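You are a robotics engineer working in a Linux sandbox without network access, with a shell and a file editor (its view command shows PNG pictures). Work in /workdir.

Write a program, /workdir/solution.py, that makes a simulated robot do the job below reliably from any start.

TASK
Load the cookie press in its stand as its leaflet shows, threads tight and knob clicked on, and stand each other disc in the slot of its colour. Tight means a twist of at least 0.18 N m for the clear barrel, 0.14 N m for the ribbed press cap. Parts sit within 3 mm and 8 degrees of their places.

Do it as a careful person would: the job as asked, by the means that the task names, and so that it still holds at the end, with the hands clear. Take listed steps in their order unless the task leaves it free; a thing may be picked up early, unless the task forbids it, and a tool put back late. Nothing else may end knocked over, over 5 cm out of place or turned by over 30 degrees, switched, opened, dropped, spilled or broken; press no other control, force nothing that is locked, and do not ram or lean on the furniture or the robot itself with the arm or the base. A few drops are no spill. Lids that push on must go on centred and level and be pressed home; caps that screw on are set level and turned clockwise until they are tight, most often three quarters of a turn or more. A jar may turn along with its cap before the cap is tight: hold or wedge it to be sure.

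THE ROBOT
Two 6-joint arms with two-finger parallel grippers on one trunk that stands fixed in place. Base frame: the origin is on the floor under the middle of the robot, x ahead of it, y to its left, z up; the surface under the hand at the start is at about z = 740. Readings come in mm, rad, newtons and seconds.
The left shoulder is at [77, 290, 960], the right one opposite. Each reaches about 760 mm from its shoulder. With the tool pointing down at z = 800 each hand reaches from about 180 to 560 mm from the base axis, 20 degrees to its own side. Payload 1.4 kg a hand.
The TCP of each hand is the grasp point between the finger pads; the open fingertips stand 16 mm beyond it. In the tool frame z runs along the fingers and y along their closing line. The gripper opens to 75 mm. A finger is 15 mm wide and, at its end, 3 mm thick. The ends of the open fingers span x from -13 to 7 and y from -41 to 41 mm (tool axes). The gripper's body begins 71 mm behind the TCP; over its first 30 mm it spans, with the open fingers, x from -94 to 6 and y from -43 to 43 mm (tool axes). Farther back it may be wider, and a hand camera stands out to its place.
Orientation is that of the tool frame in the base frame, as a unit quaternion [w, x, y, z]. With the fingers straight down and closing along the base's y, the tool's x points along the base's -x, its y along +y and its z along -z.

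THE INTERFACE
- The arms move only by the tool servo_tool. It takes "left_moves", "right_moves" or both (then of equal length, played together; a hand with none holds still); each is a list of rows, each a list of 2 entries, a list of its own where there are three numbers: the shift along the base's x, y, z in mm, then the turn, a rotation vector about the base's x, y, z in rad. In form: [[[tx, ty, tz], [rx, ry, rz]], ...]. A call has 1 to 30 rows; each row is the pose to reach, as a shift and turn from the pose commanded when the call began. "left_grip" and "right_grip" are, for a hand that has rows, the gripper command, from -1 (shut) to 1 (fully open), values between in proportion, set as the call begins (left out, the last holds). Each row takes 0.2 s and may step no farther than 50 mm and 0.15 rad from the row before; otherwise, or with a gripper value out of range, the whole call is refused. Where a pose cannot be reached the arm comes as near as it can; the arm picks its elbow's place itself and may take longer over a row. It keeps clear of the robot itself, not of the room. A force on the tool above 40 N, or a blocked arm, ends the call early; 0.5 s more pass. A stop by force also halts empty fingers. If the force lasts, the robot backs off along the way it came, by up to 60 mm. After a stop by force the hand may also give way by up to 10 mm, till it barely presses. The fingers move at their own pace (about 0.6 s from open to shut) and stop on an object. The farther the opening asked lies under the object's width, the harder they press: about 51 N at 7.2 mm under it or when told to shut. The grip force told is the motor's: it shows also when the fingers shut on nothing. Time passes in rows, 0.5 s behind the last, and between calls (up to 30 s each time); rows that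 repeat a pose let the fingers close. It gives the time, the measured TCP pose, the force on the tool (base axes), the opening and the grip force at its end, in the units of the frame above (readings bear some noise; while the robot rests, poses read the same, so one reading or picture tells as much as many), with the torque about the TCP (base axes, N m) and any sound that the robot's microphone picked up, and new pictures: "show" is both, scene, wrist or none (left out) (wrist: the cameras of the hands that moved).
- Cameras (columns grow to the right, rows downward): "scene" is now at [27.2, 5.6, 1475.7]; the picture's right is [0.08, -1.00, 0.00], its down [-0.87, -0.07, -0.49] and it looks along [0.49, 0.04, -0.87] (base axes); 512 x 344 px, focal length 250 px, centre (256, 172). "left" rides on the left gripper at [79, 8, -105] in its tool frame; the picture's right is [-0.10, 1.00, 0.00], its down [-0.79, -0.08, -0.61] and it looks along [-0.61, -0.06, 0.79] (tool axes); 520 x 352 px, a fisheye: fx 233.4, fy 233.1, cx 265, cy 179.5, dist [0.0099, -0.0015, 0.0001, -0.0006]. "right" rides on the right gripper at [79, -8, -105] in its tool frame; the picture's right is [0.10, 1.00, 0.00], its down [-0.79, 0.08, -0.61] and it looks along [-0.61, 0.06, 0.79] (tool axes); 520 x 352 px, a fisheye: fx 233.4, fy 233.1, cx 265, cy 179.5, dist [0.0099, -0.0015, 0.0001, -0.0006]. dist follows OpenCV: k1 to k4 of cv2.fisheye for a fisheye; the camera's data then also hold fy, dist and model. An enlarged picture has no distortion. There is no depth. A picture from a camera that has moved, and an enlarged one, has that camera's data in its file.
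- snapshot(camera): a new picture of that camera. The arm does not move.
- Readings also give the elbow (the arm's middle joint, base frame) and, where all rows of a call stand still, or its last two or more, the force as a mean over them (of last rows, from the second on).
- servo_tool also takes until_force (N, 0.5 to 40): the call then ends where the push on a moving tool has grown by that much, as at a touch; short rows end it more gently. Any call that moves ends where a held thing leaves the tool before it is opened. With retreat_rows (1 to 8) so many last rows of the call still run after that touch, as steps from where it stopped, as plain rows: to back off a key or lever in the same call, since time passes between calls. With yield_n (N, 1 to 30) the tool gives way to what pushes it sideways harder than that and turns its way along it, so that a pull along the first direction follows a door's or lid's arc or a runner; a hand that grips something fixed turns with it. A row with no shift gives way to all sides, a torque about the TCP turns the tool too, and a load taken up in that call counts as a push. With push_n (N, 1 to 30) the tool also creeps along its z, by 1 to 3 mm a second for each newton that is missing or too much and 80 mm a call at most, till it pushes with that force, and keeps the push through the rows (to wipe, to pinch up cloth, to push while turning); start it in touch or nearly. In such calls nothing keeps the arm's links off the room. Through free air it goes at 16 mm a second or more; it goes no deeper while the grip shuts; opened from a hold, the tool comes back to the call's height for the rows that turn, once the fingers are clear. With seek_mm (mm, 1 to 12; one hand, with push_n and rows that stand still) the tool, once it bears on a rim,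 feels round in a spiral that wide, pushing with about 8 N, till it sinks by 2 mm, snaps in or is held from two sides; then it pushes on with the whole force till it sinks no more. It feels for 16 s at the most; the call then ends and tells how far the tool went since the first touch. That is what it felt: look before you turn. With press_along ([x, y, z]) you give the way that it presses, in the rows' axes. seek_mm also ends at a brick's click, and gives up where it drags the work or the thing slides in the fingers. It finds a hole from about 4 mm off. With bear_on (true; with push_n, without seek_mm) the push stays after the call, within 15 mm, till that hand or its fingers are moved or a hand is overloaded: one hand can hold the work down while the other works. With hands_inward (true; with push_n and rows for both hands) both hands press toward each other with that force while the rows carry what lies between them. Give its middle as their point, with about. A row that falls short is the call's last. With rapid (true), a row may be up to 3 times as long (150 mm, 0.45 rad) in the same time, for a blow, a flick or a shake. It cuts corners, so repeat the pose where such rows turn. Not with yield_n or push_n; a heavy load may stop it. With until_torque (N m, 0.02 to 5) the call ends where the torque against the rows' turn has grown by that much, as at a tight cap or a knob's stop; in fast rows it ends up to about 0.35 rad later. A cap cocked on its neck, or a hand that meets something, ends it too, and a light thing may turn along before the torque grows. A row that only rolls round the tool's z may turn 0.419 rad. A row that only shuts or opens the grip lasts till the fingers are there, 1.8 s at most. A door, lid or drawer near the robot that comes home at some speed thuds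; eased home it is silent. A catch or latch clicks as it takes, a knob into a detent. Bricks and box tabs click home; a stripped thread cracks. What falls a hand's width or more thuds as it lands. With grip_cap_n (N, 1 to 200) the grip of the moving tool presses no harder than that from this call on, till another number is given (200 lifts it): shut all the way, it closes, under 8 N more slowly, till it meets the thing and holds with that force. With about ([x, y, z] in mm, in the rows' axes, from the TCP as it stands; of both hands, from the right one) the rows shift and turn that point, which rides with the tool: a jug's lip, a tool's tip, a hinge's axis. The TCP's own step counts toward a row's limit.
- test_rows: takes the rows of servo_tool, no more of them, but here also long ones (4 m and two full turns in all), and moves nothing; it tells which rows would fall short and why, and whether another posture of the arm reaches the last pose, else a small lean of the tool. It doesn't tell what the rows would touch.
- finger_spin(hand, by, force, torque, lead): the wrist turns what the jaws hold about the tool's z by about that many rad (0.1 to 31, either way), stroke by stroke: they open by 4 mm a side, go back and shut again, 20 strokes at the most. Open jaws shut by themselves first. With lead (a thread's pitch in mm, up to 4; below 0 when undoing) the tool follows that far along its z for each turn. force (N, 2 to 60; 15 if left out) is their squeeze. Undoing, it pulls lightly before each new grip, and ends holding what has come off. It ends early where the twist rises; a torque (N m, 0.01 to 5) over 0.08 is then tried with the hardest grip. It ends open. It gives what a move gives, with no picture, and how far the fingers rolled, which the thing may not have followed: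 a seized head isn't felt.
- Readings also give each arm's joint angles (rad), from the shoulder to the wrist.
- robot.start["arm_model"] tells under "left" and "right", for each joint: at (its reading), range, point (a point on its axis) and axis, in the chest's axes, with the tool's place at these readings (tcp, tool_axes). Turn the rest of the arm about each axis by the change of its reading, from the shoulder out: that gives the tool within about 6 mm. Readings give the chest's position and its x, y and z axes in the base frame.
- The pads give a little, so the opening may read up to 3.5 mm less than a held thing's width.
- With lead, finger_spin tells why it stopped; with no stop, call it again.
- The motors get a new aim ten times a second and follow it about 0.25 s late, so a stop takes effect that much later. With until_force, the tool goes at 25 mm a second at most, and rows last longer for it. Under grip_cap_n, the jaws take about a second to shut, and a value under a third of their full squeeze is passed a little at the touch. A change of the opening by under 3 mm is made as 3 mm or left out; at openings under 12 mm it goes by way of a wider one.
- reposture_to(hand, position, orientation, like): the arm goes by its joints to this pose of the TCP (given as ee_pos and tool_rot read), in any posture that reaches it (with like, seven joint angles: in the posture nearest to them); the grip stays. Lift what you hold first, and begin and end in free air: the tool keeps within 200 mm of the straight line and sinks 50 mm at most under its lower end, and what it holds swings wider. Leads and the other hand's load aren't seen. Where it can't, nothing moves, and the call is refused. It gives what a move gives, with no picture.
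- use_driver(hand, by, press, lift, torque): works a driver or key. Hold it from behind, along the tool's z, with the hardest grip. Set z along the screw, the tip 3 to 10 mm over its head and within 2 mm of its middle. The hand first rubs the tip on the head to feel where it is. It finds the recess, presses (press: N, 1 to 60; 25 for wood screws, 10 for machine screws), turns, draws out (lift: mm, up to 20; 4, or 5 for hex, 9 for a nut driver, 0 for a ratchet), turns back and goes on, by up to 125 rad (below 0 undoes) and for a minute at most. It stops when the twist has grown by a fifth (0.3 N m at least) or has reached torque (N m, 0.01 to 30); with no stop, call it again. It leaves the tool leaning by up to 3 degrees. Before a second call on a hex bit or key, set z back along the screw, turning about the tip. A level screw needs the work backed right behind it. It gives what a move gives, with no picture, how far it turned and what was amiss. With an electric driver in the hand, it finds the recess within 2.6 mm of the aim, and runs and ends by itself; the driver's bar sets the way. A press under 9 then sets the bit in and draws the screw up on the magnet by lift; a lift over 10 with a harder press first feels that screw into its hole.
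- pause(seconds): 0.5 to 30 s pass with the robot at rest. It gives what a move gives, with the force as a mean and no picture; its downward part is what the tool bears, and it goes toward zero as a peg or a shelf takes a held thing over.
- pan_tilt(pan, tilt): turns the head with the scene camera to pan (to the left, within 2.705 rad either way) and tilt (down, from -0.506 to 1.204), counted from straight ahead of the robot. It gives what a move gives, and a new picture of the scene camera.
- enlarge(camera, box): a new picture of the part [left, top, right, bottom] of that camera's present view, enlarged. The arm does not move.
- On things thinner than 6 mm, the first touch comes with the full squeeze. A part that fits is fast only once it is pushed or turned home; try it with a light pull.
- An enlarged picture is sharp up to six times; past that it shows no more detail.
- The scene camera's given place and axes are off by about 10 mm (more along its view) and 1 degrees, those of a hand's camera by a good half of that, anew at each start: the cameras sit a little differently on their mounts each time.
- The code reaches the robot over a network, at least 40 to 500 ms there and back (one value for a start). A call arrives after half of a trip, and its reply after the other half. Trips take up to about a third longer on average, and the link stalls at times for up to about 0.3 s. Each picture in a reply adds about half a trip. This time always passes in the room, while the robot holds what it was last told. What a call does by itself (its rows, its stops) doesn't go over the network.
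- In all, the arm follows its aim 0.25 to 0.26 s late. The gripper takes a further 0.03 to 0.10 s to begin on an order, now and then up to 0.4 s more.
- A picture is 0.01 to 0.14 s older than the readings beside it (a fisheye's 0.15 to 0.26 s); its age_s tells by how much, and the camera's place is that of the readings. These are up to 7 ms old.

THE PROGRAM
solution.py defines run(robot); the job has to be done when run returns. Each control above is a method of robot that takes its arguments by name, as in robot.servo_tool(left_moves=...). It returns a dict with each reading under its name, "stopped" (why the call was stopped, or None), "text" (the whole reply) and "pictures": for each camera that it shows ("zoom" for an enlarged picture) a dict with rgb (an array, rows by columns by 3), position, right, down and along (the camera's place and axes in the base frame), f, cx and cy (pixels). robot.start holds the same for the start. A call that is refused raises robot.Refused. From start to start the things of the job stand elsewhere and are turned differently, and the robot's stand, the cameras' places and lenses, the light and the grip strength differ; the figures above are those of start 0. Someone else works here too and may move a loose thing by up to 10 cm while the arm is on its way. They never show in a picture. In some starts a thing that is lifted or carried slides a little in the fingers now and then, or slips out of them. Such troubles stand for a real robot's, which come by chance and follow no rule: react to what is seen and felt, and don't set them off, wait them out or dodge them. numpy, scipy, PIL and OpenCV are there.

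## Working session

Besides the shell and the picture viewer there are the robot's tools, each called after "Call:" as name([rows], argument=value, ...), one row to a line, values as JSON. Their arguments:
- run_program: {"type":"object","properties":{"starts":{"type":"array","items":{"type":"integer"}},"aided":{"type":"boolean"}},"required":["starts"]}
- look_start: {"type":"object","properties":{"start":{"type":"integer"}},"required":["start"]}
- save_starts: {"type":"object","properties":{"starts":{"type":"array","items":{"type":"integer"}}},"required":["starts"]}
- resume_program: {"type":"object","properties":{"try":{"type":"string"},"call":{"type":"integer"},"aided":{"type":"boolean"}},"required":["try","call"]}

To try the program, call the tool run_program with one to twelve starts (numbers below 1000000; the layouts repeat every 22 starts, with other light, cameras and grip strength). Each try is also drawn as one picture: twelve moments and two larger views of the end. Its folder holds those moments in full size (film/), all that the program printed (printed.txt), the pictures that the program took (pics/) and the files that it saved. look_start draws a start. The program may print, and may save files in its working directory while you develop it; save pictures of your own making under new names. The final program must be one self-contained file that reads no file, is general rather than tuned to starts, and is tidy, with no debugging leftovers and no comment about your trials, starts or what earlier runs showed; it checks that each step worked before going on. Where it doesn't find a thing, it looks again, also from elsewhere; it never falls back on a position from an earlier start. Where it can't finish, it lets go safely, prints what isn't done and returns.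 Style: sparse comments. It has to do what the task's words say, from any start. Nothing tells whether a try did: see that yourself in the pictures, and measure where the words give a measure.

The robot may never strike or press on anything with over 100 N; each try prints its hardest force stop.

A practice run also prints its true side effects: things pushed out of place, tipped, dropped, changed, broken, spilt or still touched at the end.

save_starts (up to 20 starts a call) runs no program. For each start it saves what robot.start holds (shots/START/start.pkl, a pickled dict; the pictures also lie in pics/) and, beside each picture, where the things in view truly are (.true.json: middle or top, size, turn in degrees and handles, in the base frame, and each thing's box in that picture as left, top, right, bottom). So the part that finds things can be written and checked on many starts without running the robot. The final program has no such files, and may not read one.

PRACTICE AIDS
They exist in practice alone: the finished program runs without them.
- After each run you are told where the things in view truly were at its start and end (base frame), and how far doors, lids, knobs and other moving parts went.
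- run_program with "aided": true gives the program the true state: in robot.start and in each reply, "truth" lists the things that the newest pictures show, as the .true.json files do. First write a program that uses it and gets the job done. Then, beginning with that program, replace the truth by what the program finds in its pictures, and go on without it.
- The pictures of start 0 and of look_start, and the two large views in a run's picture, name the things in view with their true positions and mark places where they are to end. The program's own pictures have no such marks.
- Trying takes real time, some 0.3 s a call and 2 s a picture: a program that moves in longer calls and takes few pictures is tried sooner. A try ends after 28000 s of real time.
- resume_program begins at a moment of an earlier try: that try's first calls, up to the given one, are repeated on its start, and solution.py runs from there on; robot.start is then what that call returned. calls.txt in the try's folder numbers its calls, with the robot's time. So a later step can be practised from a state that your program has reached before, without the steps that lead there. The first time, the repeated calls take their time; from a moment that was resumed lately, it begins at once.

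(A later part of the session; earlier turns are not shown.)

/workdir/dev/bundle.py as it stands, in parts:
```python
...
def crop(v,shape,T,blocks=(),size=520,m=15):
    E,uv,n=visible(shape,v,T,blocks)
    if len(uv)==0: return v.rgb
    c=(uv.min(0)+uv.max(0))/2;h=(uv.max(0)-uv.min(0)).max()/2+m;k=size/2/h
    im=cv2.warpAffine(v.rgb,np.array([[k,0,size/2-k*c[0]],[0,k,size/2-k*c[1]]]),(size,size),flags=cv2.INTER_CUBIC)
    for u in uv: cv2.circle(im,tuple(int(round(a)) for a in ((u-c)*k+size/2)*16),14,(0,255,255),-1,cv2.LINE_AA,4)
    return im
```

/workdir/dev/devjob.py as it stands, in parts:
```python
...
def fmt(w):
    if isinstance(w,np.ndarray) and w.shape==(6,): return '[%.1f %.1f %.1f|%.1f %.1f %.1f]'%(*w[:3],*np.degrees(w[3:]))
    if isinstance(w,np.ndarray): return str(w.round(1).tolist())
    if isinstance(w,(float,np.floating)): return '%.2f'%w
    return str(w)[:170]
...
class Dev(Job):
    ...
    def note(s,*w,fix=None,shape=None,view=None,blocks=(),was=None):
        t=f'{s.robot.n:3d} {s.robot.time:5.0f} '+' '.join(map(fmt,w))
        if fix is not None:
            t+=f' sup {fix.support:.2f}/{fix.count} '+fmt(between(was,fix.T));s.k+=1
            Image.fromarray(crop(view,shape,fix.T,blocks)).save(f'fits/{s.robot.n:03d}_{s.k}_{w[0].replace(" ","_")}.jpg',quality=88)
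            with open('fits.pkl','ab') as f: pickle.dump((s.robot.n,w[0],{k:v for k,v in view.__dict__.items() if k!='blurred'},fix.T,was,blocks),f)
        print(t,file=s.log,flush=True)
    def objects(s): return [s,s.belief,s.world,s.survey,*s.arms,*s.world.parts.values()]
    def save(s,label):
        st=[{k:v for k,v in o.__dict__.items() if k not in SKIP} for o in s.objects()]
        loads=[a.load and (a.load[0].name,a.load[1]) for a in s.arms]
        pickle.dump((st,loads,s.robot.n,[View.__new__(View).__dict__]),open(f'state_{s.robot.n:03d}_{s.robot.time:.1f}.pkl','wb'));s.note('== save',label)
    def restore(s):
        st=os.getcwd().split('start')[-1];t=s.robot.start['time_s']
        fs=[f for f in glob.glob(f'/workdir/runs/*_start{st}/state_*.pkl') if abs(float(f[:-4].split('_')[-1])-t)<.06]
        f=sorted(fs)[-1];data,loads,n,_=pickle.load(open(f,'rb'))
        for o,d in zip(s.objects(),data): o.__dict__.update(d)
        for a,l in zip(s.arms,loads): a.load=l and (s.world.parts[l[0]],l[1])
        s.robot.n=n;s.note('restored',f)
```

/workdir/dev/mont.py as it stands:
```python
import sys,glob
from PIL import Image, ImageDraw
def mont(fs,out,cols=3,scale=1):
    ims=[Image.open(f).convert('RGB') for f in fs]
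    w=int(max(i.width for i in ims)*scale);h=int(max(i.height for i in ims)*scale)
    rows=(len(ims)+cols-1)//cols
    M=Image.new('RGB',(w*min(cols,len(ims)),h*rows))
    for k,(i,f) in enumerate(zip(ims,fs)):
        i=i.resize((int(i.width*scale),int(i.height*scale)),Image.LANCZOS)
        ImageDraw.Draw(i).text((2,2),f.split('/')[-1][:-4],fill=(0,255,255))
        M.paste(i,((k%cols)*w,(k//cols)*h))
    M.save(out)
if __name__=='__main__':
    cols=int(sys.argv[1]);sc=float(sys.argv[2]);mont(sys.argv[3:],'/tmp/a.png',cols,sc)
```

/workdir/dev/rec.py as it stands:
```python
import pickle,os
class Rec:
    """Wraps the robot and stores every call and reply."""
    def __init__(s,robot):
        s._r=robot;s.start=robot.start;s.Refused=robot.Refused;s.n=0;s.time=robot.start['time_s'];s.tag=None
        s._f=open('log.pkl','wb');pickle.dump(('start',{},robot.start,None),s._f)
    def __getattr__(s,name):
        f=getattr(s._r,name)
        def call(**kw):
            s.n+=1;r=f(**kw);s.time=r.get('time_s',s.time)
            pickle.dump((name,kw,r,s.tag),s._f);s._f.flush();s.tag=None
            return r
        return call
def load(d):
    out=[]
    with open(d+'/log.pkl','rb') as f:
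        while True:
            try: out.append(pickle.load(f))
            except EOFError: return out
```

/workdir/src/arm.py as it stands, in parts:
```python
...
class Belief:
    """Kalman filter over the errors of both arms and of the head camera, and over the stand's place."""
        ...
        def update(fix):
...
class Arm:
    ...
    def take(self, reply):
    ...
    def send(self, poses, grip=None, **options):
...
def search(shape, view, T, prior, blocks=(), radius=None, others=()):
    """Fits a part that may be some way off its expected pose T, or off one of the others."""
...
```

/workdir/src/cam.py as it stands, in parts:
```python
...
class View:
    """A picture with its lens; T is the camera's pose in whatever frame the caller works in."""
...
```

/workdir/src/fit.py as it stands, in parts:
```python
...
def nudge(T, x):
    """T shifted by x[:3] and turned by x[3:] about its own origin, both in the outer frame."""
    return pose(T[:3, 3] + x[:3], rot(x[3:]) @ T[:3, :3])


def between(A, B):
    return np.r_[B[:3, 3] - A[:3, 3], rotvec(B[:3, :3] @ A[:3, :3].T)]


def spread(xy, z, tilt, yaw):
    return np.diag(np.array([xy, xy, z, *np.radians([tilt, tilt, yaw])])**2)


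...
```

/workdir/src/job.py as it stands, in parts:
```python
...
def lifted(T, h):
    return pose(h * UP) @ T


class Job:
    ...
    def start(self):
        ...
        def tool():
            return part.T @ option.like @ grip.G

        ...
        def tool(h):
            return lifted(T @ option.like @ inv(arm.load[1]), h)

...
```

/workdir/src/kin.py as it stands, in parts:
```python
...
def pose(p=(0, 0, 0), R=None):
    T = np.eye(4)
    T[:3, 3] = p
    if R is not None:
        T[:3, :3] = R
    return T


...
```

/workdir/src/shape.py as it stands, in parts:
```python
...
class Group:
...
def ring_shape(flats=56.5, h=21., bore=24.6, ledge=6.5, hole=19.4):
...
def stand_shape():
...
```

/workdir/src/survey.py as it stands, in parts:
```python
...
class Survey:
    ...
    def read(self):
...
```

View /tmp/a.png

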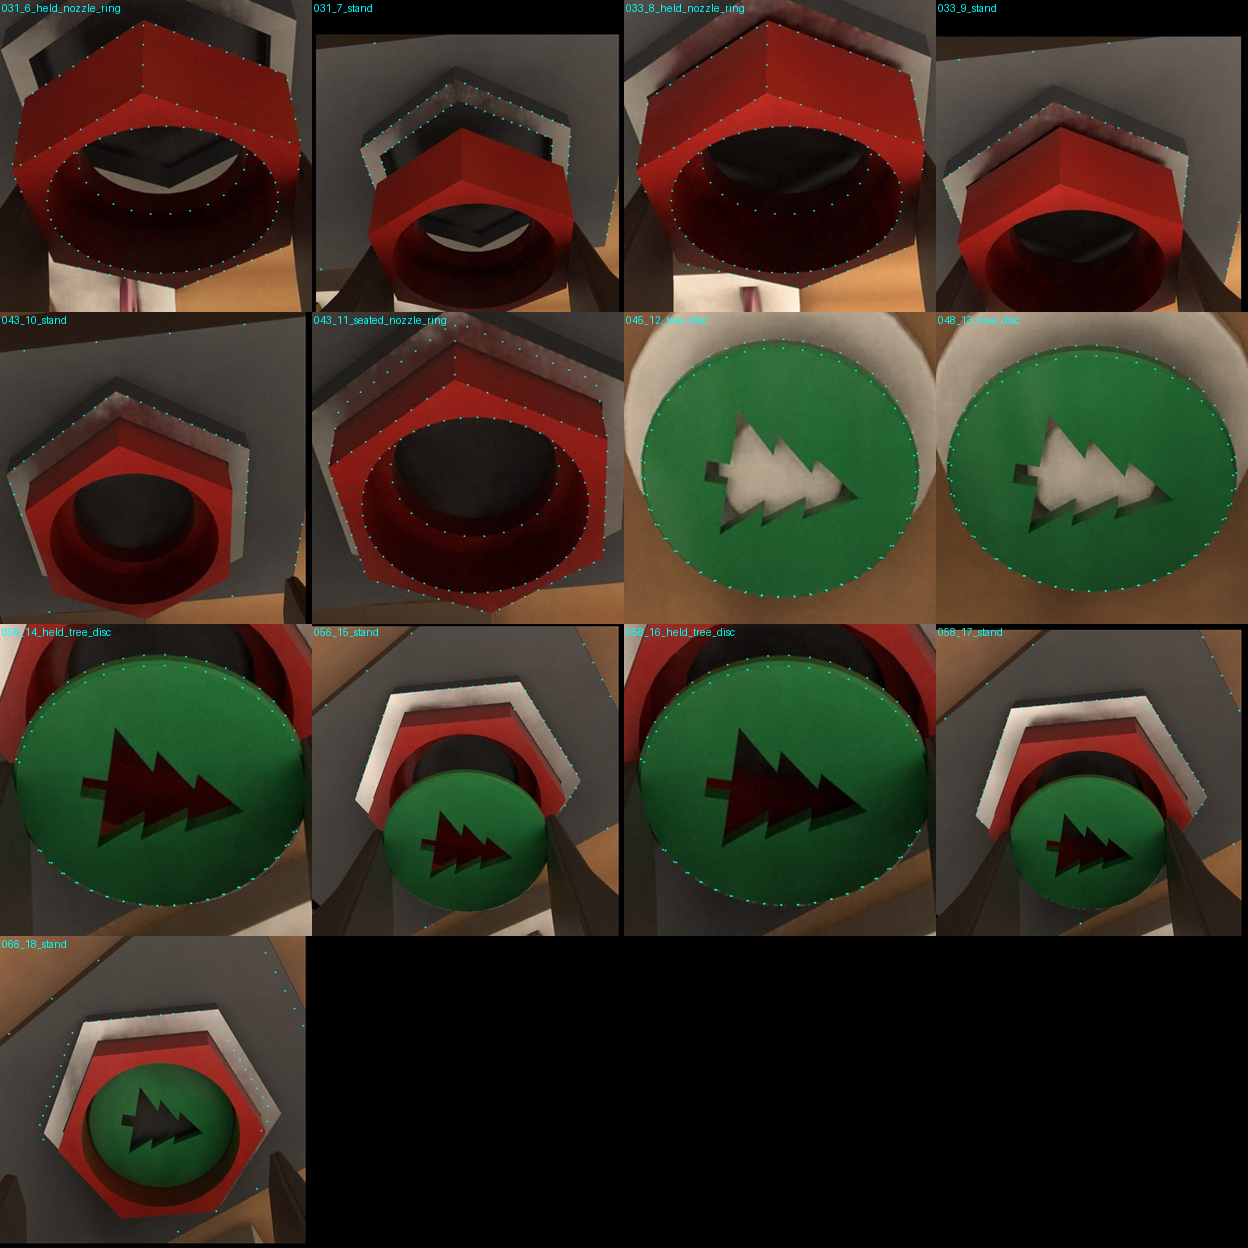

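View /workdir/start0/pics/000_scene.png

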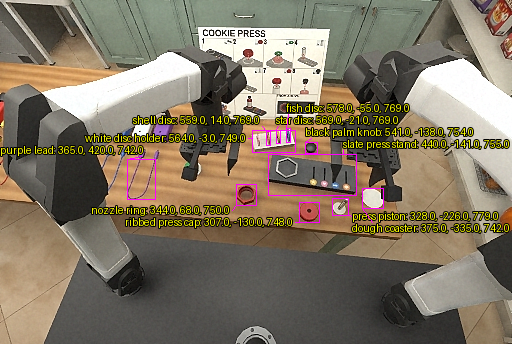

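```bash
cd /workdir; cat > /tmp/t.py <<'E'
import sys;sys.path[:0]=['/workdir/src','/workdir/dev']
from rec import load
L=load('runs/013_start15')
for i,(n,kw,r,t) in enumerate(L):
    for x in r.get('truth') or []:
        if x['name'] in('slate press stand',) : print(i,n,x['centre'],x['yaw'],x['tilt'])
print(L[-1][2].keys()); print(L[-2][2].keys())
for i in range(58,67):
    n,kw,r,t=L[i]; print(i,n,r.get('time_s'),r.get('left_ee_pos'),r.get('left_joint angles'),r.get('left_force'),r.get('left_width'),[ (k,p.get('position'),p.get('age_s')) for k,p in r.get('pictures',{}).items()])
print(L[64][2]['text'])
print(L[28][2]['text'])
E
python3 /tmp/t.py
```

```text
0 start [405.0, 15.0, 755.0] -90.0 0
1 enlarge [405.0, 15.0, 755.0] -90.0 0
2 reposture_to [405.0, 15.0, 755.0] -90.0 0
3 servo_tool [405.0, 15.0, 755.0] -90.0 0
4 enlarge [405.0, 15.0, 755.0] -90.0 0
5 reposture_to [405.0, 15.0, 755.0] -90.0 0
6 servo_tool [405.0, 15.0, 755.0] -90.0 0
7 pan_tilt [405.0, 15.0, 755.0] -90.0 0
8 enlarge [405.0, 15.0, 755.0] -90.0 0
9 enlarge [405.0, 15.0, 755.0] -90.0 0
10 servo_tool [405.0, 15.0, 755.0] -90.0 0
11 snapshot [405.0, 15.0, 755.0] -90.0 0
12 servo_tool [405.0, 15.0, 755.0] -90.0 0
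13 snapshot [405.0, 15.0, 755.0] -90.0 0
14 servo_tool [405.0, 15.0, 755.0] -90.0 0
15 servo_tool [405.0, 15.0, 755.0] -90.0 0
16 snapshot [405.0, 15.0, 755.0] -90.0 0
17 servo_tool [405.0, 15.0, 755.0] -90.0 0
18 snapshot [405.0, 15.0, 755.0] -90.0 0
19 servo_tool [405.0, 15.0, 755.0] -90.0 0
20 servo_tool [405.0, 15.0, 755.0] -90.0 0
21 enlarge [405.0, 15.0, 755.0] -90.0 0
22 servo_tool [405.0, 15.0, 755.0] -90.0 0
23 servo_tool [405.0, 15.0, 755.0] -90.0 0
24 servo_tool [405.0, 15.0, 755.0] -90.0 0
25 servo_tool [405.0, 15.0, 755.0] -90.0 0
26 servo_tool [405.0, 15.0, 755.0] -90.0 0
27 servo_tool [405.0, 15.0, 755.0] -90.0 0
28 servo_tool [405.0, 15.0, 755.0] -90.0 0
29 servo_tool [405.0, 15.0, 755.0] -90.0 0
30 servo_tool [405.0, 15.0, 755.0] -90.0 0
31 enlarge [405.0, 15.0, 755.0] -90.0 0
32 servo_tool [405.0, 15.0, 755.0] -90.0 0
33 enlarge [405.0, 15.0, 755.0] -90.0 0
34 servo_tool [405.0, 15.0, 755.0] -90.0 0
35 servo_tool [405.0, 15.0, 755.0] -90.0 0
36 servo_tool [405.0, 15.0, 755.0] -90.0 0
37 servo_tool [405.0, 15.0, 755.0] -90.0 0
38 servo_tool [405.0, 15.0, 755.0] -90.0 0
39 servo_tool [405.0, 15.0, 755.0] -90.0 0
40 servo_tool [405.0, 15.0, 755.0] -90.0 0
41 servo_tool [405.0, 15.0, 755.0] -90.0 0
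42 servo_tool [405.0, 15.0, 755.0] -90.0 0
43 enlarge [405.0, 15.0, 755.0] -90.0 0
44 servo_tool [405.0, 15.0, 755.0] -90.0 0
45 enlarge [405.0, 15.0, 755.0] -90.0 0
46 servo_tool [405.0, 15.0, 755.0] -90.0 0
47 servo_tool [405.0, 15.0, 755.0] -90.0 0
48 enlarge [405.0, 15.0, 755.0] -90.0 0
49 servo_tool [405.0, 15.0, 755.0] -90.0 0
50 servo_tool [405.0, 15.0, 755.0] -90.0 0
51 servo_tool [405.0, 15.0, 755.0] -90.0 0
52 servo_tool [405.0, 15.0, 755.0] -90.0 0
53 servo_tool [405.0, 15.0, 755.0] -90.0 0
54 servo_tool [405.0, 15.0, 755.0] -90.0 0
55 servo_tool [405.0, 15.0, 755.0] -90.0 0
56 enlarge [405.0, 15.0, 755.0] -90.0 0
57 servo_tool [405.0, 15.0, 755.0] -90.0 0
58 enlarge [405.0, 15.0, 755.0] -90.0 0
59 servo_tool [405.0, 15.0, 755.0] -90.0 0
60 servo_tool [405.0, 15.0, 755.0] -90.0 0
61 servo_tool [405.0, 15.0, 755.0] -90.0 0
62 servo_tool [405.0, 15.0, 755.0] -90.0 0
63 servo_tool [405.0, 15.0, 755.0] -90.0 0
64 servo_tool [405.0, 15.0, 755.0] -90.0 0
65 servo_tool [405.0, 15.0, 755.0] -90.0 0
66 enlarge [405.0, 15.0, 755.0] -90.0 0
dict_keys(['stopped', 'text', '3.71 times; it has an f, cx and cy of its own', 'truth', 'pictures'])
dict_keys(['stopped', 'text', 'time_s', 'left_ee_pos', 'left_tool_rot', 'left_force', 'left_wrist_torque', 'left_width', 'left_grasp_force', 'left_joint angles', 'left_elbow', 'right_ee_pos', 'right_tool_rot', 'right_force', 'right_wrist_torque', 'right_width', 'right_grasp_force', 'right_joint angles', 'right_elbow', "left joints allow a turn about the tool's z of", 'chest position', 'chest axes', 'head pan, tilt', 'truth', 'pictures'])
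58 enlarge None None None None None [('zoom', array([342.4, 145.1, 905.5]), 0.204)]
59 servo_tool 85.1 [405.5, 95.6, 799.4] [0.527, 0.81, 0.0, 1.417, 0.902, 1.552, -0.019] [5.0, -3.2, 0.1] 46.6 []
60 servo_tool 85.9 [401.6, 97.8, 800.0] [0.525, 0.81, 0.0, 1.417, 0.92, 1.545, -0.017] [2.5, -2.0, 0.3] 46.6 []
61 servo_tool 86.8 [404.0, 96.0, 799.5] [0.529, 0.81, 0.0, 1.417, 0.906, 1.55, -0.019] [3.0, -0.7, 0.6] 46.6 []
62 servo_tool 87.6 [404.3, 96.5, 799.3] [0.525, 0.81, 0.0, 1.419, 0.904, 1.548, -0.016] [3.2, -2.3, -0.6] 46.6 []
63 servo_tool 88.7 [403.6, 95.7, 798.3] [0.529, 0.812, 0.0, 1.421, 0.902, 1.546, -0.017] [4.6, -2.3, 2.6] 46.6 []
64 servo_tool 89.7 [402.3, 94.4, 799.4] [0.529, 0.81, 0.0, 1.417, 0.909, 1.538, -0.016] [-3.8, 2.6, -0.6] 66.6 []
65 servo_tool 90.9 [401.9, 95.6, 825.5] [0.527, 0.773, 0.0, 1.374, 0.997, 1.539, -0.017] [3.0, -1.4, -2.0] 66.6 []
66 enlarge None None None None None [('zoom', array([339.8, 145.6, 930.7]), 0.222)]
time_s: 89.7
left_ee_pos: [402.3, 94.4, 799.4]
left_tool_rot: [-0.001, 0.27, 0.963, -0.017]
left_force: [-3.8, 2.6, -0.6]
left_wrist_torque: [-0.03, 0.0, -0.01]
left_width: 66.6
left_grasp_force: 0.0
left_joint angles: [0.529, 0.81, 0.0, 1.417, 0.909, 1.538, -0.016]
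left_elbow: [242.2, 193.2, 1141.9]
right_ee_pos: [122.6, -461.3, 1019.1]
right_tool_rot: [0.027, 0.567, 0.823, -0.018]
right_force: [0.7, -2.2, 0.6]
right_wrist_torque: [-0.05, -0.04, 0.03]
right_width: 75.0
right_grasp_force: 0.0
right_joint angles: [-1.203, -0.255, 0.0, 1.881, 1.45, 1.571, 0.003]
right_elbow: [43.1, -256.1, 1214.9]
left joints allow a turn about the tool's z of: [2.094, -2.094]
chest position: [0.1, 0.0, 960.1]
chest axes: [[1.0, 0.0, 0.0], [0.0, 1.0, 0.0], [0.0, 0.0, 1.0]]
head pan, tilt: [0.0, 1.03]
time_s: 52.2
left_ee_pos: [521.8, 159.8, 767.5]
left_tool_rot: [0.147, 0.181, 0.972, -0.032]
left_force: [1.1, -0.1, -0.7]
left_mean force: [1.03, 0.03, -0.6]
left_wrist_torque: [-0.03, 0.01, -0.01]
left_width: 56.0
left_grasp_force: 22.5
left_joint angles: [0.291, 0.908, 0.0, 1.367, 0.569, 1.539, -0.072]
left_elbow: [278.1, 235.1, 1123.2]
right_ee_pos: [123.3, -462.0, 1019.4]
right_tool_rot: [0.029, 0.566, 0.824, -0.019]
right_force: [1.3, -2.8, 1.4]
right_mean force: [1.37, -2.34, 1.54]
right_wrist_torque: [0.0, -0.07, 0.04]
right_width: 75.0
right_grasp_force: 0.1
right_joint angles: [-1.201, -0.253, 0.0, 1.878, 1.449, 1.569, 0.003]
right_elbow: [43.0, -256.9, 1216.1]
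left joints allow a turn about the tool's z of: [1.92, -2.094]
chest position: [0.1, 0.0, 960.1]
chest axes: [[1.0, 0.0, 0.0], [0.0, 1.0, 0.0], [0.0, 0.0, 1.0]]
head pan, tilt: [0.0, 1.03]
```

```bash
cd /workdir; cat > /tmp/t.py <<'E'
import sys;sys.path[:0]=['/workdir/src','/workdir/dev']
from job import *
from rec import load
from devjob import fmt
from bundle import crop
from PIL import Image
import pickle
L=load('runs/013_start15')
F=[]
with open('runs/013_start15/fits.pkl','rb') as f:
    while True:
        try:F.append(pickle.load(f))
        except EOFError:break
St=pose([405,15,740],rz(-np.pi/2))
for n,name,vd,T,was,blocks in F:
    if name!='stand':continue
    v=View.__new__(View);v.__dict__.update(vd)
    sh=stand_shape()
    if n>=43: sh=Group([(sh,pose()),(ring_shape(),pose(SOCKET))])
    bl=blocks if n<43 else blocks[:5]+(blocks[5:6] if n in(56,58) else [])
    fix=search(sh,v,T,spread(5,5,2,2),bl,radius=12)
    # true camera pose given true stand
    C=St@inv(fix.T)@v.T
    pic=[p for p in L[n][2]['pictures'].values()][0]
    Cr=View(pic).T
    print(n,f'{fix.support:.2f} {fix.count}',fmt(between(T,fix.T)),'cam true-read',fmt(between(Cr,C)),np.sqrt(np.diag(fix.cov))[3:].round(4)*57)
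    Image.fromarray(crop(v,sh,fix.T,bl)).save(f'/tmp/f{n}.png')
E
python3 /tmp/t.py; python3 dev/mont.py 2 1 /tmp/f58.png /tmp/f66.png
```

```text
11 0.97 254 [0.1 -0.1 -0.1|-0.1 -0.2 -0.0] cam true-read [0.6 -0.6 -1.1|1.2 0.2 1.6] [ 0.22  0.43  0.15]
13 0.97 262 [0.2 0.0 0.0|-0.1 -0.3 0.0] cam true-read [5.4 3.1 -5.3|1.3 -0.3 0.8] [ 0.23  0.51  0.14]
16 0.98 282 [0.2 0.0 -0.1|0.1 -0.3 0.0] cam true-read [3.0 -5.8 -0.9|-6.0 0.7 1.0] [ 0.19  0.37  0.16]
18 0.99 286 [0.1 0.5 -0.6|0.2 -0.3 -0.1] cam true-read [1.4 -8.8 7.3|-6.0 1.5 0.9] [ 0.25  0.51  0.11]
31 1.00 60 [0.3 -0.1 0.1|-0.1 -0.3 0.0] cam true-read [6.3 2.5 -1.7|0.8 0.3 1.3] [ 0.25  0.75  0.23]
33 0.97 36 [0.0 -0.0 0.2|-0.1 -0.2 -0.1] cam true-read [6.2 2.6 -1.8|0.7 0.3 1.4] [ 0.3   0.92  0.3 ]
43 0.81 174 [-0.2 -0.1 0.6|-0.0 -0.2 -0.0] cam true-read [5.4 2.1 -2.9|0.8 0.3 1.2] [ 0.15  0.18  0.17]
56 0.72 118 [0.1 0.2 -1.3|0.5 -0.3 -0.0] cam true-read [4.8 1.3 -2.0|0.6 0.2 1.3] [ 0.34  0.24  0.19]
58 0.74 117 [0.1 0.1 -0.7|0.3 -0.1 0.0] cam true-read [4.7 0.4 -1.8|0.7 0.1 1.2] [ 0.33  0.23  0.19]
66 0.72 174 [1.7 2.5 0.8|0.3 -0.3 0.3] cam true-read [4.4 -1.2 -3.5|0.9 0.3 0.9] [ 0.25  0.21  0.19]
```

View /tmp/a.png

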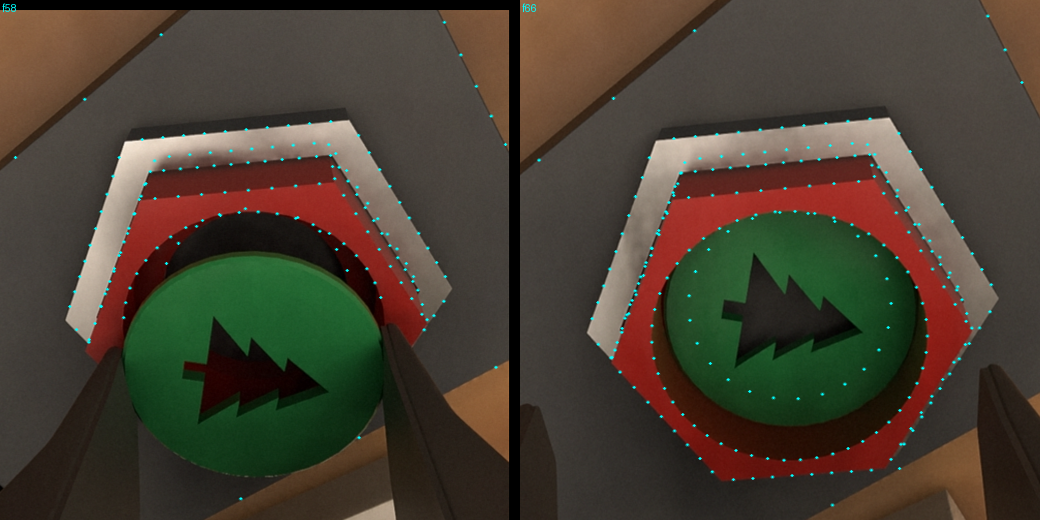

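```bash
cd /workdir; cat > dev/joints.py <<'E'
import sys;sys.path[:0]=['/workdir/src','/workdir/dev']
from job import *
from rec import load
np.set_printoptions(precision=0,suppress=True,linewidth=200,sign=' ',formatter={'float':lambda x:'%5.0f'%x})
def trace(d,side):
    L=load(d)
    class R: start=L[0][2]
    a=Arm(R,side,Belief());cmd=None;out=[]
    for i,(n,kw,r,t) in enumerate(L[1:],1):
        if 'time_s' not in r: continue
        q0=a.q;a.take(r)
        if n=='reposture_to' and kw['hand']==side:
            w,x,y,z=kw['orientation'];cmd=pose(kw['position'],Rotation.from_quat([x,y,z,w]).as_matrix())
        elif n=='servo_tool' and side+'_moves' in kw and cmd is not None:
            c0=cmd;rows=kw[side+'_moves'];cmd=nudge(cmd,np.ravel(rows[-1]))
            out.append((i,len(rows),ik(side,c0)[0],ik(side,cmd)[0],q0,a.q,r))
            if r['stopped']: cmd=None
    return out
if __name__=='__main__':
    lo,hi=int(sys.argv[3]),int(sys.argv[4])
    for i,n,c0,c1,q0,q1,r in trace(sys.argv[1],sys.argv[2]):
        if lo<=i<=hi: print('%3d %2d'%(i,n),'dcmd',1e3*(c1-c0),'dq',1e3*(q1-q0),'lag',1e3*(c1-q1))
E
python3 dev/joints.py runs/013_start15 left 19 66
```

```text
 20 18 dcmd [-1500  1133  -559  -786   -47   -62] dq [-1485  1094  -537  -779   -40   -66] lag [   -1    29   -19     5    -6    -6]
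 22  2 dcmd [   13    33    44   -79    16   -10] dq [    8    37    30   -68     2    -9] lag [    5    25    -5    -6     8    -7]
 23  1 dcmd [  -11     2   -16    -0    -0     1] dq [   -6     6    -0    -6    -0     0] lag [   -1    22   -21    -0     8    -6]
 24  1 dcmd [    8    -0    -0    16    -0     0] dq [    3    -0     0     0     0    -1] lag [    4    21   -21    15     8    -5]
 25  2 dcmd [   -7    25    18   -53    -0     6] dq [   -2    23     2   -37    -0     1] lag [   -1    23    -6    -0     8     0]
 26  1 dcmd [    3     0     5    16    -0     0] dq [    2     4     3     6     0    -0] lag [   -1    20    -3    10     8     1]
 27  1 dcmd [   -4   -30    -9   -11    -0     1] dq [   -2    -2    -8     2     3    -1] lag [   -3    -8    -4    -3     5     2]
 28  1 dcmd [    0     0     0     0     0     0] dq [   -1     0    -0    -0    -2     1] lag [   -2    -8    -4    -3     7     1]
 29  4 dcmd [    0   -70   -55   127    -1    -0] dq [   -0   -58   -35   101    -0    -1] lag [   -1   -20   -23    23     6     2]
 30  6 dcmd [ -251  -263   481  -142   160   580] dq [ -245  -296   458  -113   153   570] lag [   -8    13    -0    -6    13    12]
 32  2 dcmd [    3    29    22   -54    -4    -3] dq [   -1    27    19   -47    -0     0] lag [   -5    15     3   -13    10     9]
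 34  1 dcmd [    0   -18     4   -10    -1    -3] dq [    0    -1     1   -12     2     2] lag [   -5    -2     6   -10     7     4]
 35  1 dcmd [   -0    -1    -0    -1    -9   -13] dq [   -0    -0     1    -1    -2    -3] lag [   -4    -3     5   -11    -1    -6]
 36  1 dcmd [    1     3    -0     0     4     3] dq [    0     0     6    -6     0    -0] lag [   -4     1    -1    -5     3    -3]
 37  1 dcmd [   -1     3   -17    23     3     4] dq [   -1    -0    -4    13     2     1] lag [   -4     3   -14     5     5    -1]
 38  4 dcmd [    3    30    26   -48    -7    -3] dq [    1    21     7   -33    -2    -3] lag [   -2    13     5   -10    -1    -1]
 39  1 dcmd [   -2     5     3   -10     3    12] dq [   -1     2     3    -7     2     5] lag [   -3    15     5   -13     0     6]
 40  3 dcmd [    2    13    11     2    -8   -15] dq [    2     1     2    -3    -4    -5] lag [   -3    27    15    -8    -4    -5]
 41  2 dcmd [    3   -27   -15     8     4     5] dq [    4    -2     3     5     0    -0] lag [   -4     2    -3    -5    -0     0]
 42  3 dcmd [    0   -87   -61   137    -0     0] dq [   -6   -71   -48   120     4     0] lag [    2   -14   -15    13    -4     0]
 44 12 dcmd [  613   159   -85   192  -148 -1890] dq [  612   120   -97   214  -139 -1883] lag [    3    24    -2    -9   -12    -7]
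 46  3 dcmd [   10    37    46   -82    -1   -10] dq [   12    44    38   -78    -5   -14] lag [    1    17     5   -12    -9    -4]
 47  1 dcmd [  -11    14     8   -22     3    15] dq [   -6    13     1   -15     2     7] lag [   -4    18    12   -19    -7     5]
 49  1 dcmd [   -7   -27     3    -8    -1     5] dq [   -4    -2     1    -4    -2     1] lag [   -7    -6    13   -23    -6     9]
 50  1 dcmd [    0    -1     0     0    15    -0] dq [   -5     1     5    -7     4     2] lag [   -2    -8     8   -16     4     7]
 51  1 dcmd [    8    -7     0     0   -15    -7] dq [    2    -2     6    -6    -4    -0] lag [    4   -13     2    -9    -7    -0]
 52  1 dcmd [    1    13    -0    28    12    -7] dq [    4     1     4    15     2    -2] lag [    0    -1    -2     3     3    -5]
 53  1 dcmd [    0     0     0     0     0     0] dq [   -0    -0    -1     4     0    -1] lag [    1    -1    -1    -0     3    -4]
 54  3 dcmd [   -0   -82   -49   117     0     0] dq [    1   -70   -32   103    -0    -0] lag [   -0   -13   -18    14     3    -4]
 55  9 dcmd [ -613   173  -299   115     7  1393] dq [ -609   149  -310   141     3  1380] lag [   -4    11    -6   -12     7     9]
 57  2 dcmd [    4    28    32   -42   -19   -11] dq [    2    24    15   -43    -7     0] lag [   -2    15    11   -12    -5    -2]
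 59  1 dcmd [   -2     2     6    -4    14    -5] dq [   -1     2     9    -6     5    -3] lag [   -2    15     9    -9     3    -5]
 60  1 dcmd [    4    -6     1    27   -15     8] dq [    3     0     0    18    -7     2] lag [   -1     9    10    -1    -6     1]
 61  1 dcmd [   -5    -9    -0   -27    17    -4] dq [   -3    -0     0   -13     5    -2] lag [   -3     0     9   -14     6    -0]
 62  1 dcmd [    7    -6    -0    -1   -13     8] dq [    3    -0     2    -2    -2     3] lag [    1    -5     7   -12    -5     5]
 63  2 dcmd [   -5    25     3    -7     3    -9] dq [   -3     2     2    -2    -1    -1] lag [   -2    18     9   -17    -0    -3]
 64  2 dcmd [    2   -18    -9    17     0     3] dq [   -1    -1    -3     7    -8     1] lag [    1     1     3    -7     8    -1]
 65  3 dcmd [    0   -57   -60   108    -0    -0] dq [    2   -37   -44    87     1    -1] lag [   -1   -19   -13    13     7    -0]
```

```bash
cd /workdir; cat > solution.py <<'E'
import sys;sys.path[:0]=['/workdir/src','/workdir/dev']
from devjob import *
def run(robot):
    j=Dev(Rec(robot));j.restore();a=j.arms[0]
    T0=lifted(a.tool(),25);a.go(T0)
    rng=np.random.default_rng(1)
    for d in ([4,3,-3],[-4,-3,3]):
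        a.send([pose(d)@a.aim()])
        for k in range(4): a.send([a.aim()])
        a.send([a.aim()]*10)
    tg=[pose(rng.normal(0,2,3))@T0 for _ in range(5)]
    for name,g,rows in (('g1',1,1),('g1.6',1.6,1),('g1x3',1,3),('old',0,0)):
        for T in tg:
            a.go(lifted(T,12));a.go(T)
            e=[np.linalg.norm(between(T,a.tool())[:3])]
            for k in range(5):
                if g: a.send([nudge(a.aim(),g*between(a.tool(),T))]*rows)
                else: a.go(T)
                e.append(np.linalg.norm(between(T,a.tool())[:3]))
            j.note(name,np.array(e),between(T,a.tool()))
E
```

```text
(no output)
```

Call:
resume_program(try="013_start15", call=43, aided=true)

```text
start 15: the program crashed; ended at 67 s after 0 calls; force stops 0; side effects: none; picture: runs/014_start15/film.png
truly, at the start (base frame, mm): slate press stand middle [405.0, 15.0, 755.0], turned -90.0 degrees; nozzle ring middle [522.0, 163.0, 750.0], turned 11.0 degrees; tree disc middle [444.0, 370.0, 759.0], turned -91.0 degrees; chilled dough log middle [457.0, -205.0, 765.0], turned -154.0 degrees; press piston middle [349.0, -212.0, 779.0], turned -101.0 degrees; star disc middle [505.0, 5.0, 769.0], turned -4.0 degrees; heart disc middle [510.0, 77.0, 769.0], turned -4.0 degrees; fish disc middle [503.0, -31.0, 769.0], turned -4.0 degrees; shell disc middle [508.0, 41.0, 769.0], turned -4.0 degrees; clear barrel middle [390.0, 223.0, 764.0], turned 174.0 degrees; ribbed press cap middle [285.0, 96.0, 748.0], turned 103.0 degrees; black palm knob middle [608.0, -249.0, 754.0], turned -66.0 degrees; dough coaster middle [325.0, -285.0, 742.0], turned 90.0 degrees; white disc holder middle [507.0, 23.0, 749.0], turned -94.0 degrees; disc rest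 middle [444.0, 370.0, 749.0], turned 89.0 degrees; purple round plug middle [413.0, 444.0, 746.0], turned -90.0 degrees
truly, at the end (base frame, mm): slate press stand middle [405.0, 15.0, 755.0], turned -90.0 degrees; nozzle ring middle [405.0, 100.0, 772.0], turned 30.0 degrees; tree disc middle [444.0, 370.0, 759.0], turned -91.0 degrees; chilled dough log middle [457.0, -205.0, 765.0], turned -154.0 degrees; press piston middle [349.0, -212.0, 779.0], turned -101.0 degrees; heart disc middle [510.0, 77.0, 769.0], turned -4.0 degrees; shell disc middle [508.0, 41.0, 769.0], turned -4.0 degrees; clear barrel middle [390.0, 223.0, 764.0], turned 174.0 degrees; ribbed press cap middle [285.0, 96.0, 748.0], turned 103.0 degrees; black palm knob middle [608.0, -249.0, 754.0], turned -66.0 degrees; white disc holder middle [507.0, 23.0, 749.0], turned -94.0 degrees; cookie press leaflet middle [690.0, 71.0, 873.0], turned -90.0 degrees; disc rest middle [444.0, 370.0, 749.0], turned 89.0 degrees; purple round plug middle [413.0, 444.0, 746.0], turned -90.0 degrees; purple work lamp middle [520.0, 445.0, 784.0], turned -90.0 degrees; dough coaster middle [325.0, -285.0, 742.0], turned 90.0 degrees
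Traceback (most recent call last):
  File "solution.py", line 4, in run
    j=Dev(Rec(robot));j.restore();a=j.arms[0]
  File "/workdir/dev/devjob.py", line 15, in __init__
    super().__init__(robot);s.log=open('notes.txt','w');s.k=0;os.makedirs('fits',exist_ok=True)
    ~~~~~~~~~~~~~~~~^^^^^^^
  File "/workdir/src/job.py", line 13, in __init__
    self.arms = [Arm(robot, side, self.belief) for side in ('left', 'right')]
                 ~~~^^^^^^^^^^^^^^^^^^^^^^^^^^
  File "/workdir/src/arm.py", line 103, in __init__
    self.lens = View(robot.start['pictures'][side])
                     ~~~~~~~~~~~~~~~~~~~~~~~^^^^^^
KeyError: 'left'
```

```bash
cd /workdir; python3 - <<'E'
import re
s=open('dev/devjob.py').read()
s=s[:s.index('    def restore(s):')]+'''    def restore(s,f):
        data,loads,n,_=pickle.load(open(f,'rb'))
        for o,d in zip(s.objects(),data): o.__dict__.update(d)
        for a,l in zip(s.arms,loads): a.load=l and (s.world.parts[l[0]],l[1])
        s.robot.n=n;s.note('restored',f)
def make(robot,cls=None):
    """A job for a fresh start, or for a resumed one."""
    r=Rec(robot);t=robot.start['time_s']
    if t==0: return (cls or Dev)(r),False
    st=os.getcwd().split('start')[-1]
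    fs=[f for f in glob.glob(f'/workdir/runs/*_start{st}/state_*.pkl') if -.1<t-float(f[:-4].split('_')[-1])<1.6]
    now=robot.start
    fs=[f for f in sorted(fs) if np.abs(pickle.load(open(f,'rb'))[0][4]['read'][:3,3]-now['left_ee_pos']).max()<3]
    first=[d for d in sorted(glob.glob(f'/workdir/runs/*_start{st}/log.pkl')) if pickle.load(open(d,'rb'))[2]['time_s']==0][-1]
    r.start=pickle.load(open(first,'rb'))[2]
    j=(cls or Dev)(r);j.restore(fs[-1])
    for a in j.arms: a.take(now)
    return j,True
'''
open('dev/devjob.py','w').write(s)
s=open('solution.py').read().replace('j=Dev(Rec(robot));j.restore();','j,_=make(robot);')
open('solution.py','w').write(s)
E
head -5 runs/014_start15/calls.txt; tail -3 runs/014_start15/calls.txt
```

```text
1 0.1 s enlarge
2 1.1 s reposture_to
3 4.1 s servo_tool
4 4.3 s enlarge
5 5.2 s reposture_to
41 65.1 s servo_tool
42 66.4 s servo_tool
43 66.5 s enlarge
```

Call:
resume_program(try="013_start15", call=43, aided=true)

```text
start 15: the program crashed; ended at 67 s after 0 calls; force stops 0; side effects: none; picture: runs/015_start15/film.png
truly, at the start (base frame, mm): slate press stand middle [405.0, 15.0, 755.0], turned -90.0 degrees; nozzle ring middle [522.0, 163.0, 750.0], turned 11.0 degrees; tree disc middle [444.0, 370.0, 759.0], turned -91.0 degrees; chilled dough log middle [457.0, -205.0, 765.0], turned -154.0 degrees; press piston middle [349.0, -212.0, 779.0], turned -101.0 degrees; star disc middle [505.0, 5.0, 769.0], turned -4.0 degrees; heart disc middle [510.0, 77.0, 769.0], turned -4.0 degrees; fish disc middle [503.0, -31.0, 769.0], turned -4.0 degrees; shell disc middle [508.0, 41.0, 769.0], turned -4.0 degrees; clear barrel middle [390.0, 223.0, 764.0], turned 174.0 degrees; ribbed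 press cap middle [285.0, 96.0, 748.0], turned 103.0 degrees; black palm knob middle [608.0, -249.0, 754.0], turned -66.0 degrees; dough coaster middle [325.0, -285.0, 742.0], turned 90.0 degrees; white disc holder middle [507.0, 23.0, 749.0], turned -94.0 degrees; disc rest middle [444.0, 370.0, 749.0], turned 89.0 degrees; purple round plug middle [413.0, 444.0, 746.0], turned -90.0 degrees
truly, at the end (base frame, mm): slate press stand middle [405.0, 15.0, 755.0], turned -90.0 degrees; nozzle ring middle [405.0, 100.0, 772.0], turned 30.0 degrees; tree disc middle [444.0, 370.0, 759.0], turned -91.0 degrees; chilled dough log middle [457.0, -205.0, 765.0], turned -154.0 degrees; press piston middle [349.0, -212.0, 779.0], turned -101.0 degrees; heart disc middle [510.0, 77.0, 769.0], turned -4.0 degrees; fish disc middle [503.0, -31.0, 769.0], turned -4.0 degrees; shell disc middle [508.0, 41.0, 769.0], turned -4.0 degrees; clear barrel middle [390.0, 223.0, 764.0], turned 174.0 degrees; ribbed press cap middle [285.0, 96.0, 748.0], turned 103.0 degrees; black palm knob middle [608.0, -249.0, 754.0], turned -66.0 degrees; white disc holder middle [507.0, 23.0, 749.0], turned -94.0 degrees; cookie press leaflet middle [690.0, 71.0, 873.0], turned -90.0 degrees; disc rest middle [444.0, 370.0, 749.0], turned 89.0 degrees; purple round plug middle [413.0, 444.0, 746.0], turned -90.0 degrees; purple work lamp middle [520.0, 445.0, 784.0], turned -90.0 degrees
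Traceback (most recent call last):
  File "solution.py", line 4, in run
    j,_=make(robot);a=j.arms[0]
        ~~~~^^^^^^^
  File "/workdir/dev/devjob.py", line 41, in make
    first=[d for d in sorted(glob.glob(f'/workdir/runs/*_start{st}/log.pkl')) if pickle.load(open(d,'rb'))[2]['time_s']==0][-1]
                                                                                 ~~~~~~~~~~~^^^^^^^^^^^^^^
EOFError: Ran out of input
```

```bash
cd /workdir; python3 - <<'E'
s=open('dev/devjob.py').read()
s=s.replace("""    first=[d for d in sorted(glob.glob(f'/workdir/runs/*_start{st}/log.pkl')) if pickle.load(open(d,'rb'))[2]['time_s']==0][-1]
""","""    first=[d for d in sorted(glob.glob(f'/workdir/runs/*_start{st}/log.pkl')) if os.path.getsize(d)>1e5 and pickle.load(open(d,'rb'))[2]['time_s']==0][-1]
""")
open('dev/devjob.py','w').write(s)
s=open('dev/rec.py').read()
s=s.replace("None),s._f)\n","None),s._f);s._f.flush()\n")
open('dev/rec.py','w').write(s)
E
python3 - <<'E'
import sys,os,pickle;sys.path[:0]=['/workdir/src','/workdir/dev']
from devjob import *
from rec import load
print(os.path.getsize('/workdir/runs/015_start15/log.pkl'))
st=pickle.load(open('/workdir/runs/014_start15/log.pkl','rb'))[2];print(st.keys())
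os.makedirs('/tmp/x_start15',exist_ok=True);os.chdir('/tmp/x_start15')
class R: start=st;Refused=Exception
j,r=make(R);print(j.arms[0].tool(),j.robot.n)
E
```

```text
816663
dict_keys(['stopped', 'text', 'time_s', 'left_ee_pos', 'left_tool_rot', 'left_force', 'left_wrist_torque', 'left_width', 'left_grasp_force', 'left_joint angles', 'left_elbow', 'right_ee_pos', 'right_tool_rot', 'right_force', 'right_wrist_torque', 'right_width', 'right_grasp_force', 'right_joint angles', 'right_elbow', 'chest position', 'chest axes', 'head pan, tilt', '3.35 times; it has an f, cx and cy of its own', 'truth', 'pictures', 'arm_model'])
[[ -0.96   0.01   0.26 394.41]
 [  0.01   1.    -0.    94.1 ]
 [ -0.27   0.    -0.96 823.64]
 [  0.     0.     0.     1.  ]] 43
```

Call:
resume_program(try="013_start15", call=43, aided=true)

```text
start 15: the program ran to its end; ended at 213 s after 153 calls; force stops 0; side effects: none; picture: runs/016_start15/film.png
truly, at the start (base frame, mm): slate press stand middle [405.0, 15.0, 755.0], turned -90.0 degrees; nozzle ring middle [522.0, 163.0, 750.0], turned 11.0 degrees; tree disc middle [444.0, 370.0, 759.0], turned -91.0 degrees; chilled dough log middle [457.0, -205.0, 765.0], turned -154.0 degrees; press piston middle [349.0, -212.0, 779.0], turned -101.0 degrees; star disc middle [505.0, 5.0, 769.0], turned -4.0 degrees; heart disc middle [510.0, 77.0, 769.0], turned -4.0 degrees; fish disc middle [503.0, -31.0, 769.0], turned -4.0 degrees; shell disc middle [508.0, 41.0, 769.0], turned -4.0 degrees; clear barrel middle [390.0, 223.0, 764.0], turned 174.0 degrees; ribbed press cap middle [285.0, 96.0, 748.0], turned 103.0 degrees; black palm knob middle [608.0, -249.0, 754.0], turned -66.0 degrees; dough coaster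 middle [325.0, -285.0, 742.0], turned 90.0 degrees; white disc holder middle [507.0, 23.0, 749.0], turned -94.0 degrees; disc rest middle [444.0, 370.0, 749.0], turned 89.0 degrees; purple round plug middle [413.0, 444.0, 746.0], turned -90.0 degrees
truly, at the end (base frame, mm): slate press stand middle [405.0, 15.0, 755.0], turned -90.0 degrees; nozzle ring middle [405.0, 100.0, 772.0], turned 30.0 degrees; tree disc middle [444.0, 370.0, 759.0], turned -91.0 degrees; chilled dough log middle [457.0, -205.0, 765.0], turned -154.0 degrees; press piston middle [349.0, -212.0, 779.0], turned -101.0 degrees; heart disc middle [510.0, 77.0, 769.0], turned -4.0 degrees; fish disc middle [503.0, -31.0, 769.0], turned -4.0 degrees; shell disc middle [508.0, 41.0, 769.0], turned -4.0 degrees; clear barrel middle [390.0, 223.0, 764.0], turned 174.0 degrees; ribbed press cap middle [285.0, 96.0, 748.0], turned 103.0 degrees; black palm knob middle [608.0, -249.0, 754.0], turned -66.0 degrees; white disc holder middle [507.0, 23.0, 749.0], turned -94.0 degrees; cookie press leaflet middle [690.0, 71.0, 873.0], turned -90.0 degrees; disc rest middle [444.0, 370.0, 749.0], turned 89.0 degrees; purple round plug middle [413.0, 444.0, 746.0], turned -90.0 degrees; dough coaster middle [325.0, -285.0, 742.0], turned 90.0 degrees
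```

```bash
cd /workdir; cat runs/016_start15/notes.txt; sed -n '42,46p' runs/016_start15/calls.txt; python3 - <<'E'
import sys;sys.path[:0]=['/workdir/src','/workdir/dev']
from joints import *
L=load('runs/016_start15')
class R: start=load('runs/013_start15')[0][2]
a=Arm(R,'left',Belief());q=None
for n,kw,r,t in L[1:14]:
    a.take(r)
    if q is None:q=a.q;p=a.read[:3,3]
    print(r['time_s'],1e3*(a.q-q),(a.read[:3,3]-p).round(1).tolist())
E
```

```text
 43    66 restored /workdir/runs/013_start15/state_043_66.4.pkl
 63    88 g1 [3.5 1.5 3.0|159.6 87.3 111.7] [0.3 0.6 -1.8|0.1 0.0 0.1]
 70    94 g1 [5.2 4.5 4.3|166.9 74.1 53.5] [0.7 -0.3 -0.5|-0.0 -0.0 0.0]
 77   100 g1 [2.0 4.3 4.0|51.8 54.9 56.9] [0.9 -0.4 0.0|-0.1 -0.0 0.1]
 84   106 g1 [4.4 4.8 4.4|219.4 26.6 31.0] [0.1 -0.4 -0.4|-0.0 0.2 -0.1]
 91   112 g1 [1.3 4.5 3.3|70.2 66.9 66.2] [0.3 -0.1 -1.1|0.2 0.2 0.0]
 98   118 g1.6 [3.0 5.4 3.5|54.9 67.0 183.8] [-1.1 0.2 -3.0|0.1 0.1 -0.1]
105   124 g1.6 [3.0 8.3 5.0|93.2 169.7 166.2] [1.1 -0.6 2.6|-0.2 -0.3 0.0]
112   130 g1.6 [1.8 5.9 3.0|130.8 83.9 250.0] [2.0 -0.3 3.9|-0.4 -0.5 0.1]
119   136 g1.6 [1.8 7.9 4.6|123.8 183.8 180.4] [1.2 -1.1 2.7|-0.3 -0.3 0.0]
126   142 g1.6 [1.2 4.5 1.4|127.7 229.5 255.5] [-2.4 1.6 -3.4|0.3 0.5 0.3]
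133   150 g1x3 [2.8 1.9 1.9|108.4 101.8 69.9] [-0.6 -0.3 -1.0|0.1 0.0 0.0]
140   158 g1x3 [3.6 2.2 2.5|193.2 183.8 185.4] [-1.4 0.9 -2.7|0.3 0.3 0.0]
147   166 g1x3 [2.2 4.0 4.0|223.0 213.2 153.9] [-1.0 -0.1 -2.5|0.2 0.3 0.1]
154   175 g1x3 [2.6 4.3 4.2|102.1 97.0 85.5] [-0.1 0.2 -1.5|0.2 0.0 -0.1]
161   182 g1x3 [2.5 4.3 4.0|222.5 111.6 93.0] [0.1 0.3 -1.6|0.2 0.1 -0.0]
168   189 old [1.3 3.7 1.0|91.7 18.5 75.2] [-0.3 0.6 1.2|-0.1 -0.1 0.0]
175   194 old [1.5 3.3 1.4|40.9 42.0 44.1] [0.6 -0.3 0.3|-0.0 -0.1 0.2]
182   200 old [1.2 1.5 0.4|26.7 23.3 26.4] [0.4 0.2 0.1|-0.1 0.0 0.3]
189   207 old [0.9 3.2 1.9|49.4 47.3 142.7] [-2.0 0.1 -1.5|0.1 0.2 -0.1]
196   212 old [3.2 1.6 2.1|84.2 64.7 35.0] [0.1 0.5 -0.3|0.1 0.1 0.1]
42 66.4 s servo_tool
43 66.5 s enlarge
44 67.9 s servo_tool
45 68.7 s servo_tool
46 69.5 s servo_tool
67.9 [    0     0     0     0     0     0] [0.0, 0.0, 0.0]
68.7 [    7     1    -6    -1    -0    -7] [3.3, 1.5, 1.2]
69.5 [    7     1    -6    -1     0    -5] [3.4, 1.5, 1.4]
70.4 [    7     1    -6    -1     0    -5] [3.5, 1.5, 1.5]
71.2 [    7     1    -7    -0     0    -5] [3.6, 1.5, 1.5]
72.0 [    7     1    -8     0     0    -5] [3.6, 1.5, 1.6]
74.7 [    8    -0    -8    -1    -0    -7] [4.1, 1.5, 2.0]
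75.5 [    2    -1    -8     5     2    -5] [2.1, 0.2, 2.4]
76.3 [    3    -1    -8     4    -0    -5] [2.2, 0.3, 2.2]
77.2 [    3    -1    -8     4     0    -5] [2.3, 0.3, 2.3]
78.0 [    3    -1    -8     4     0    -5] [2.3, 0.3, 2.4]
78.8 [    3    -1    -9     5     0    -5] [2.4, 0.2, 2.5]
81.5 [    3    -2    -9     4    -0    -5] [2.5, 0.1, 2.7]
```

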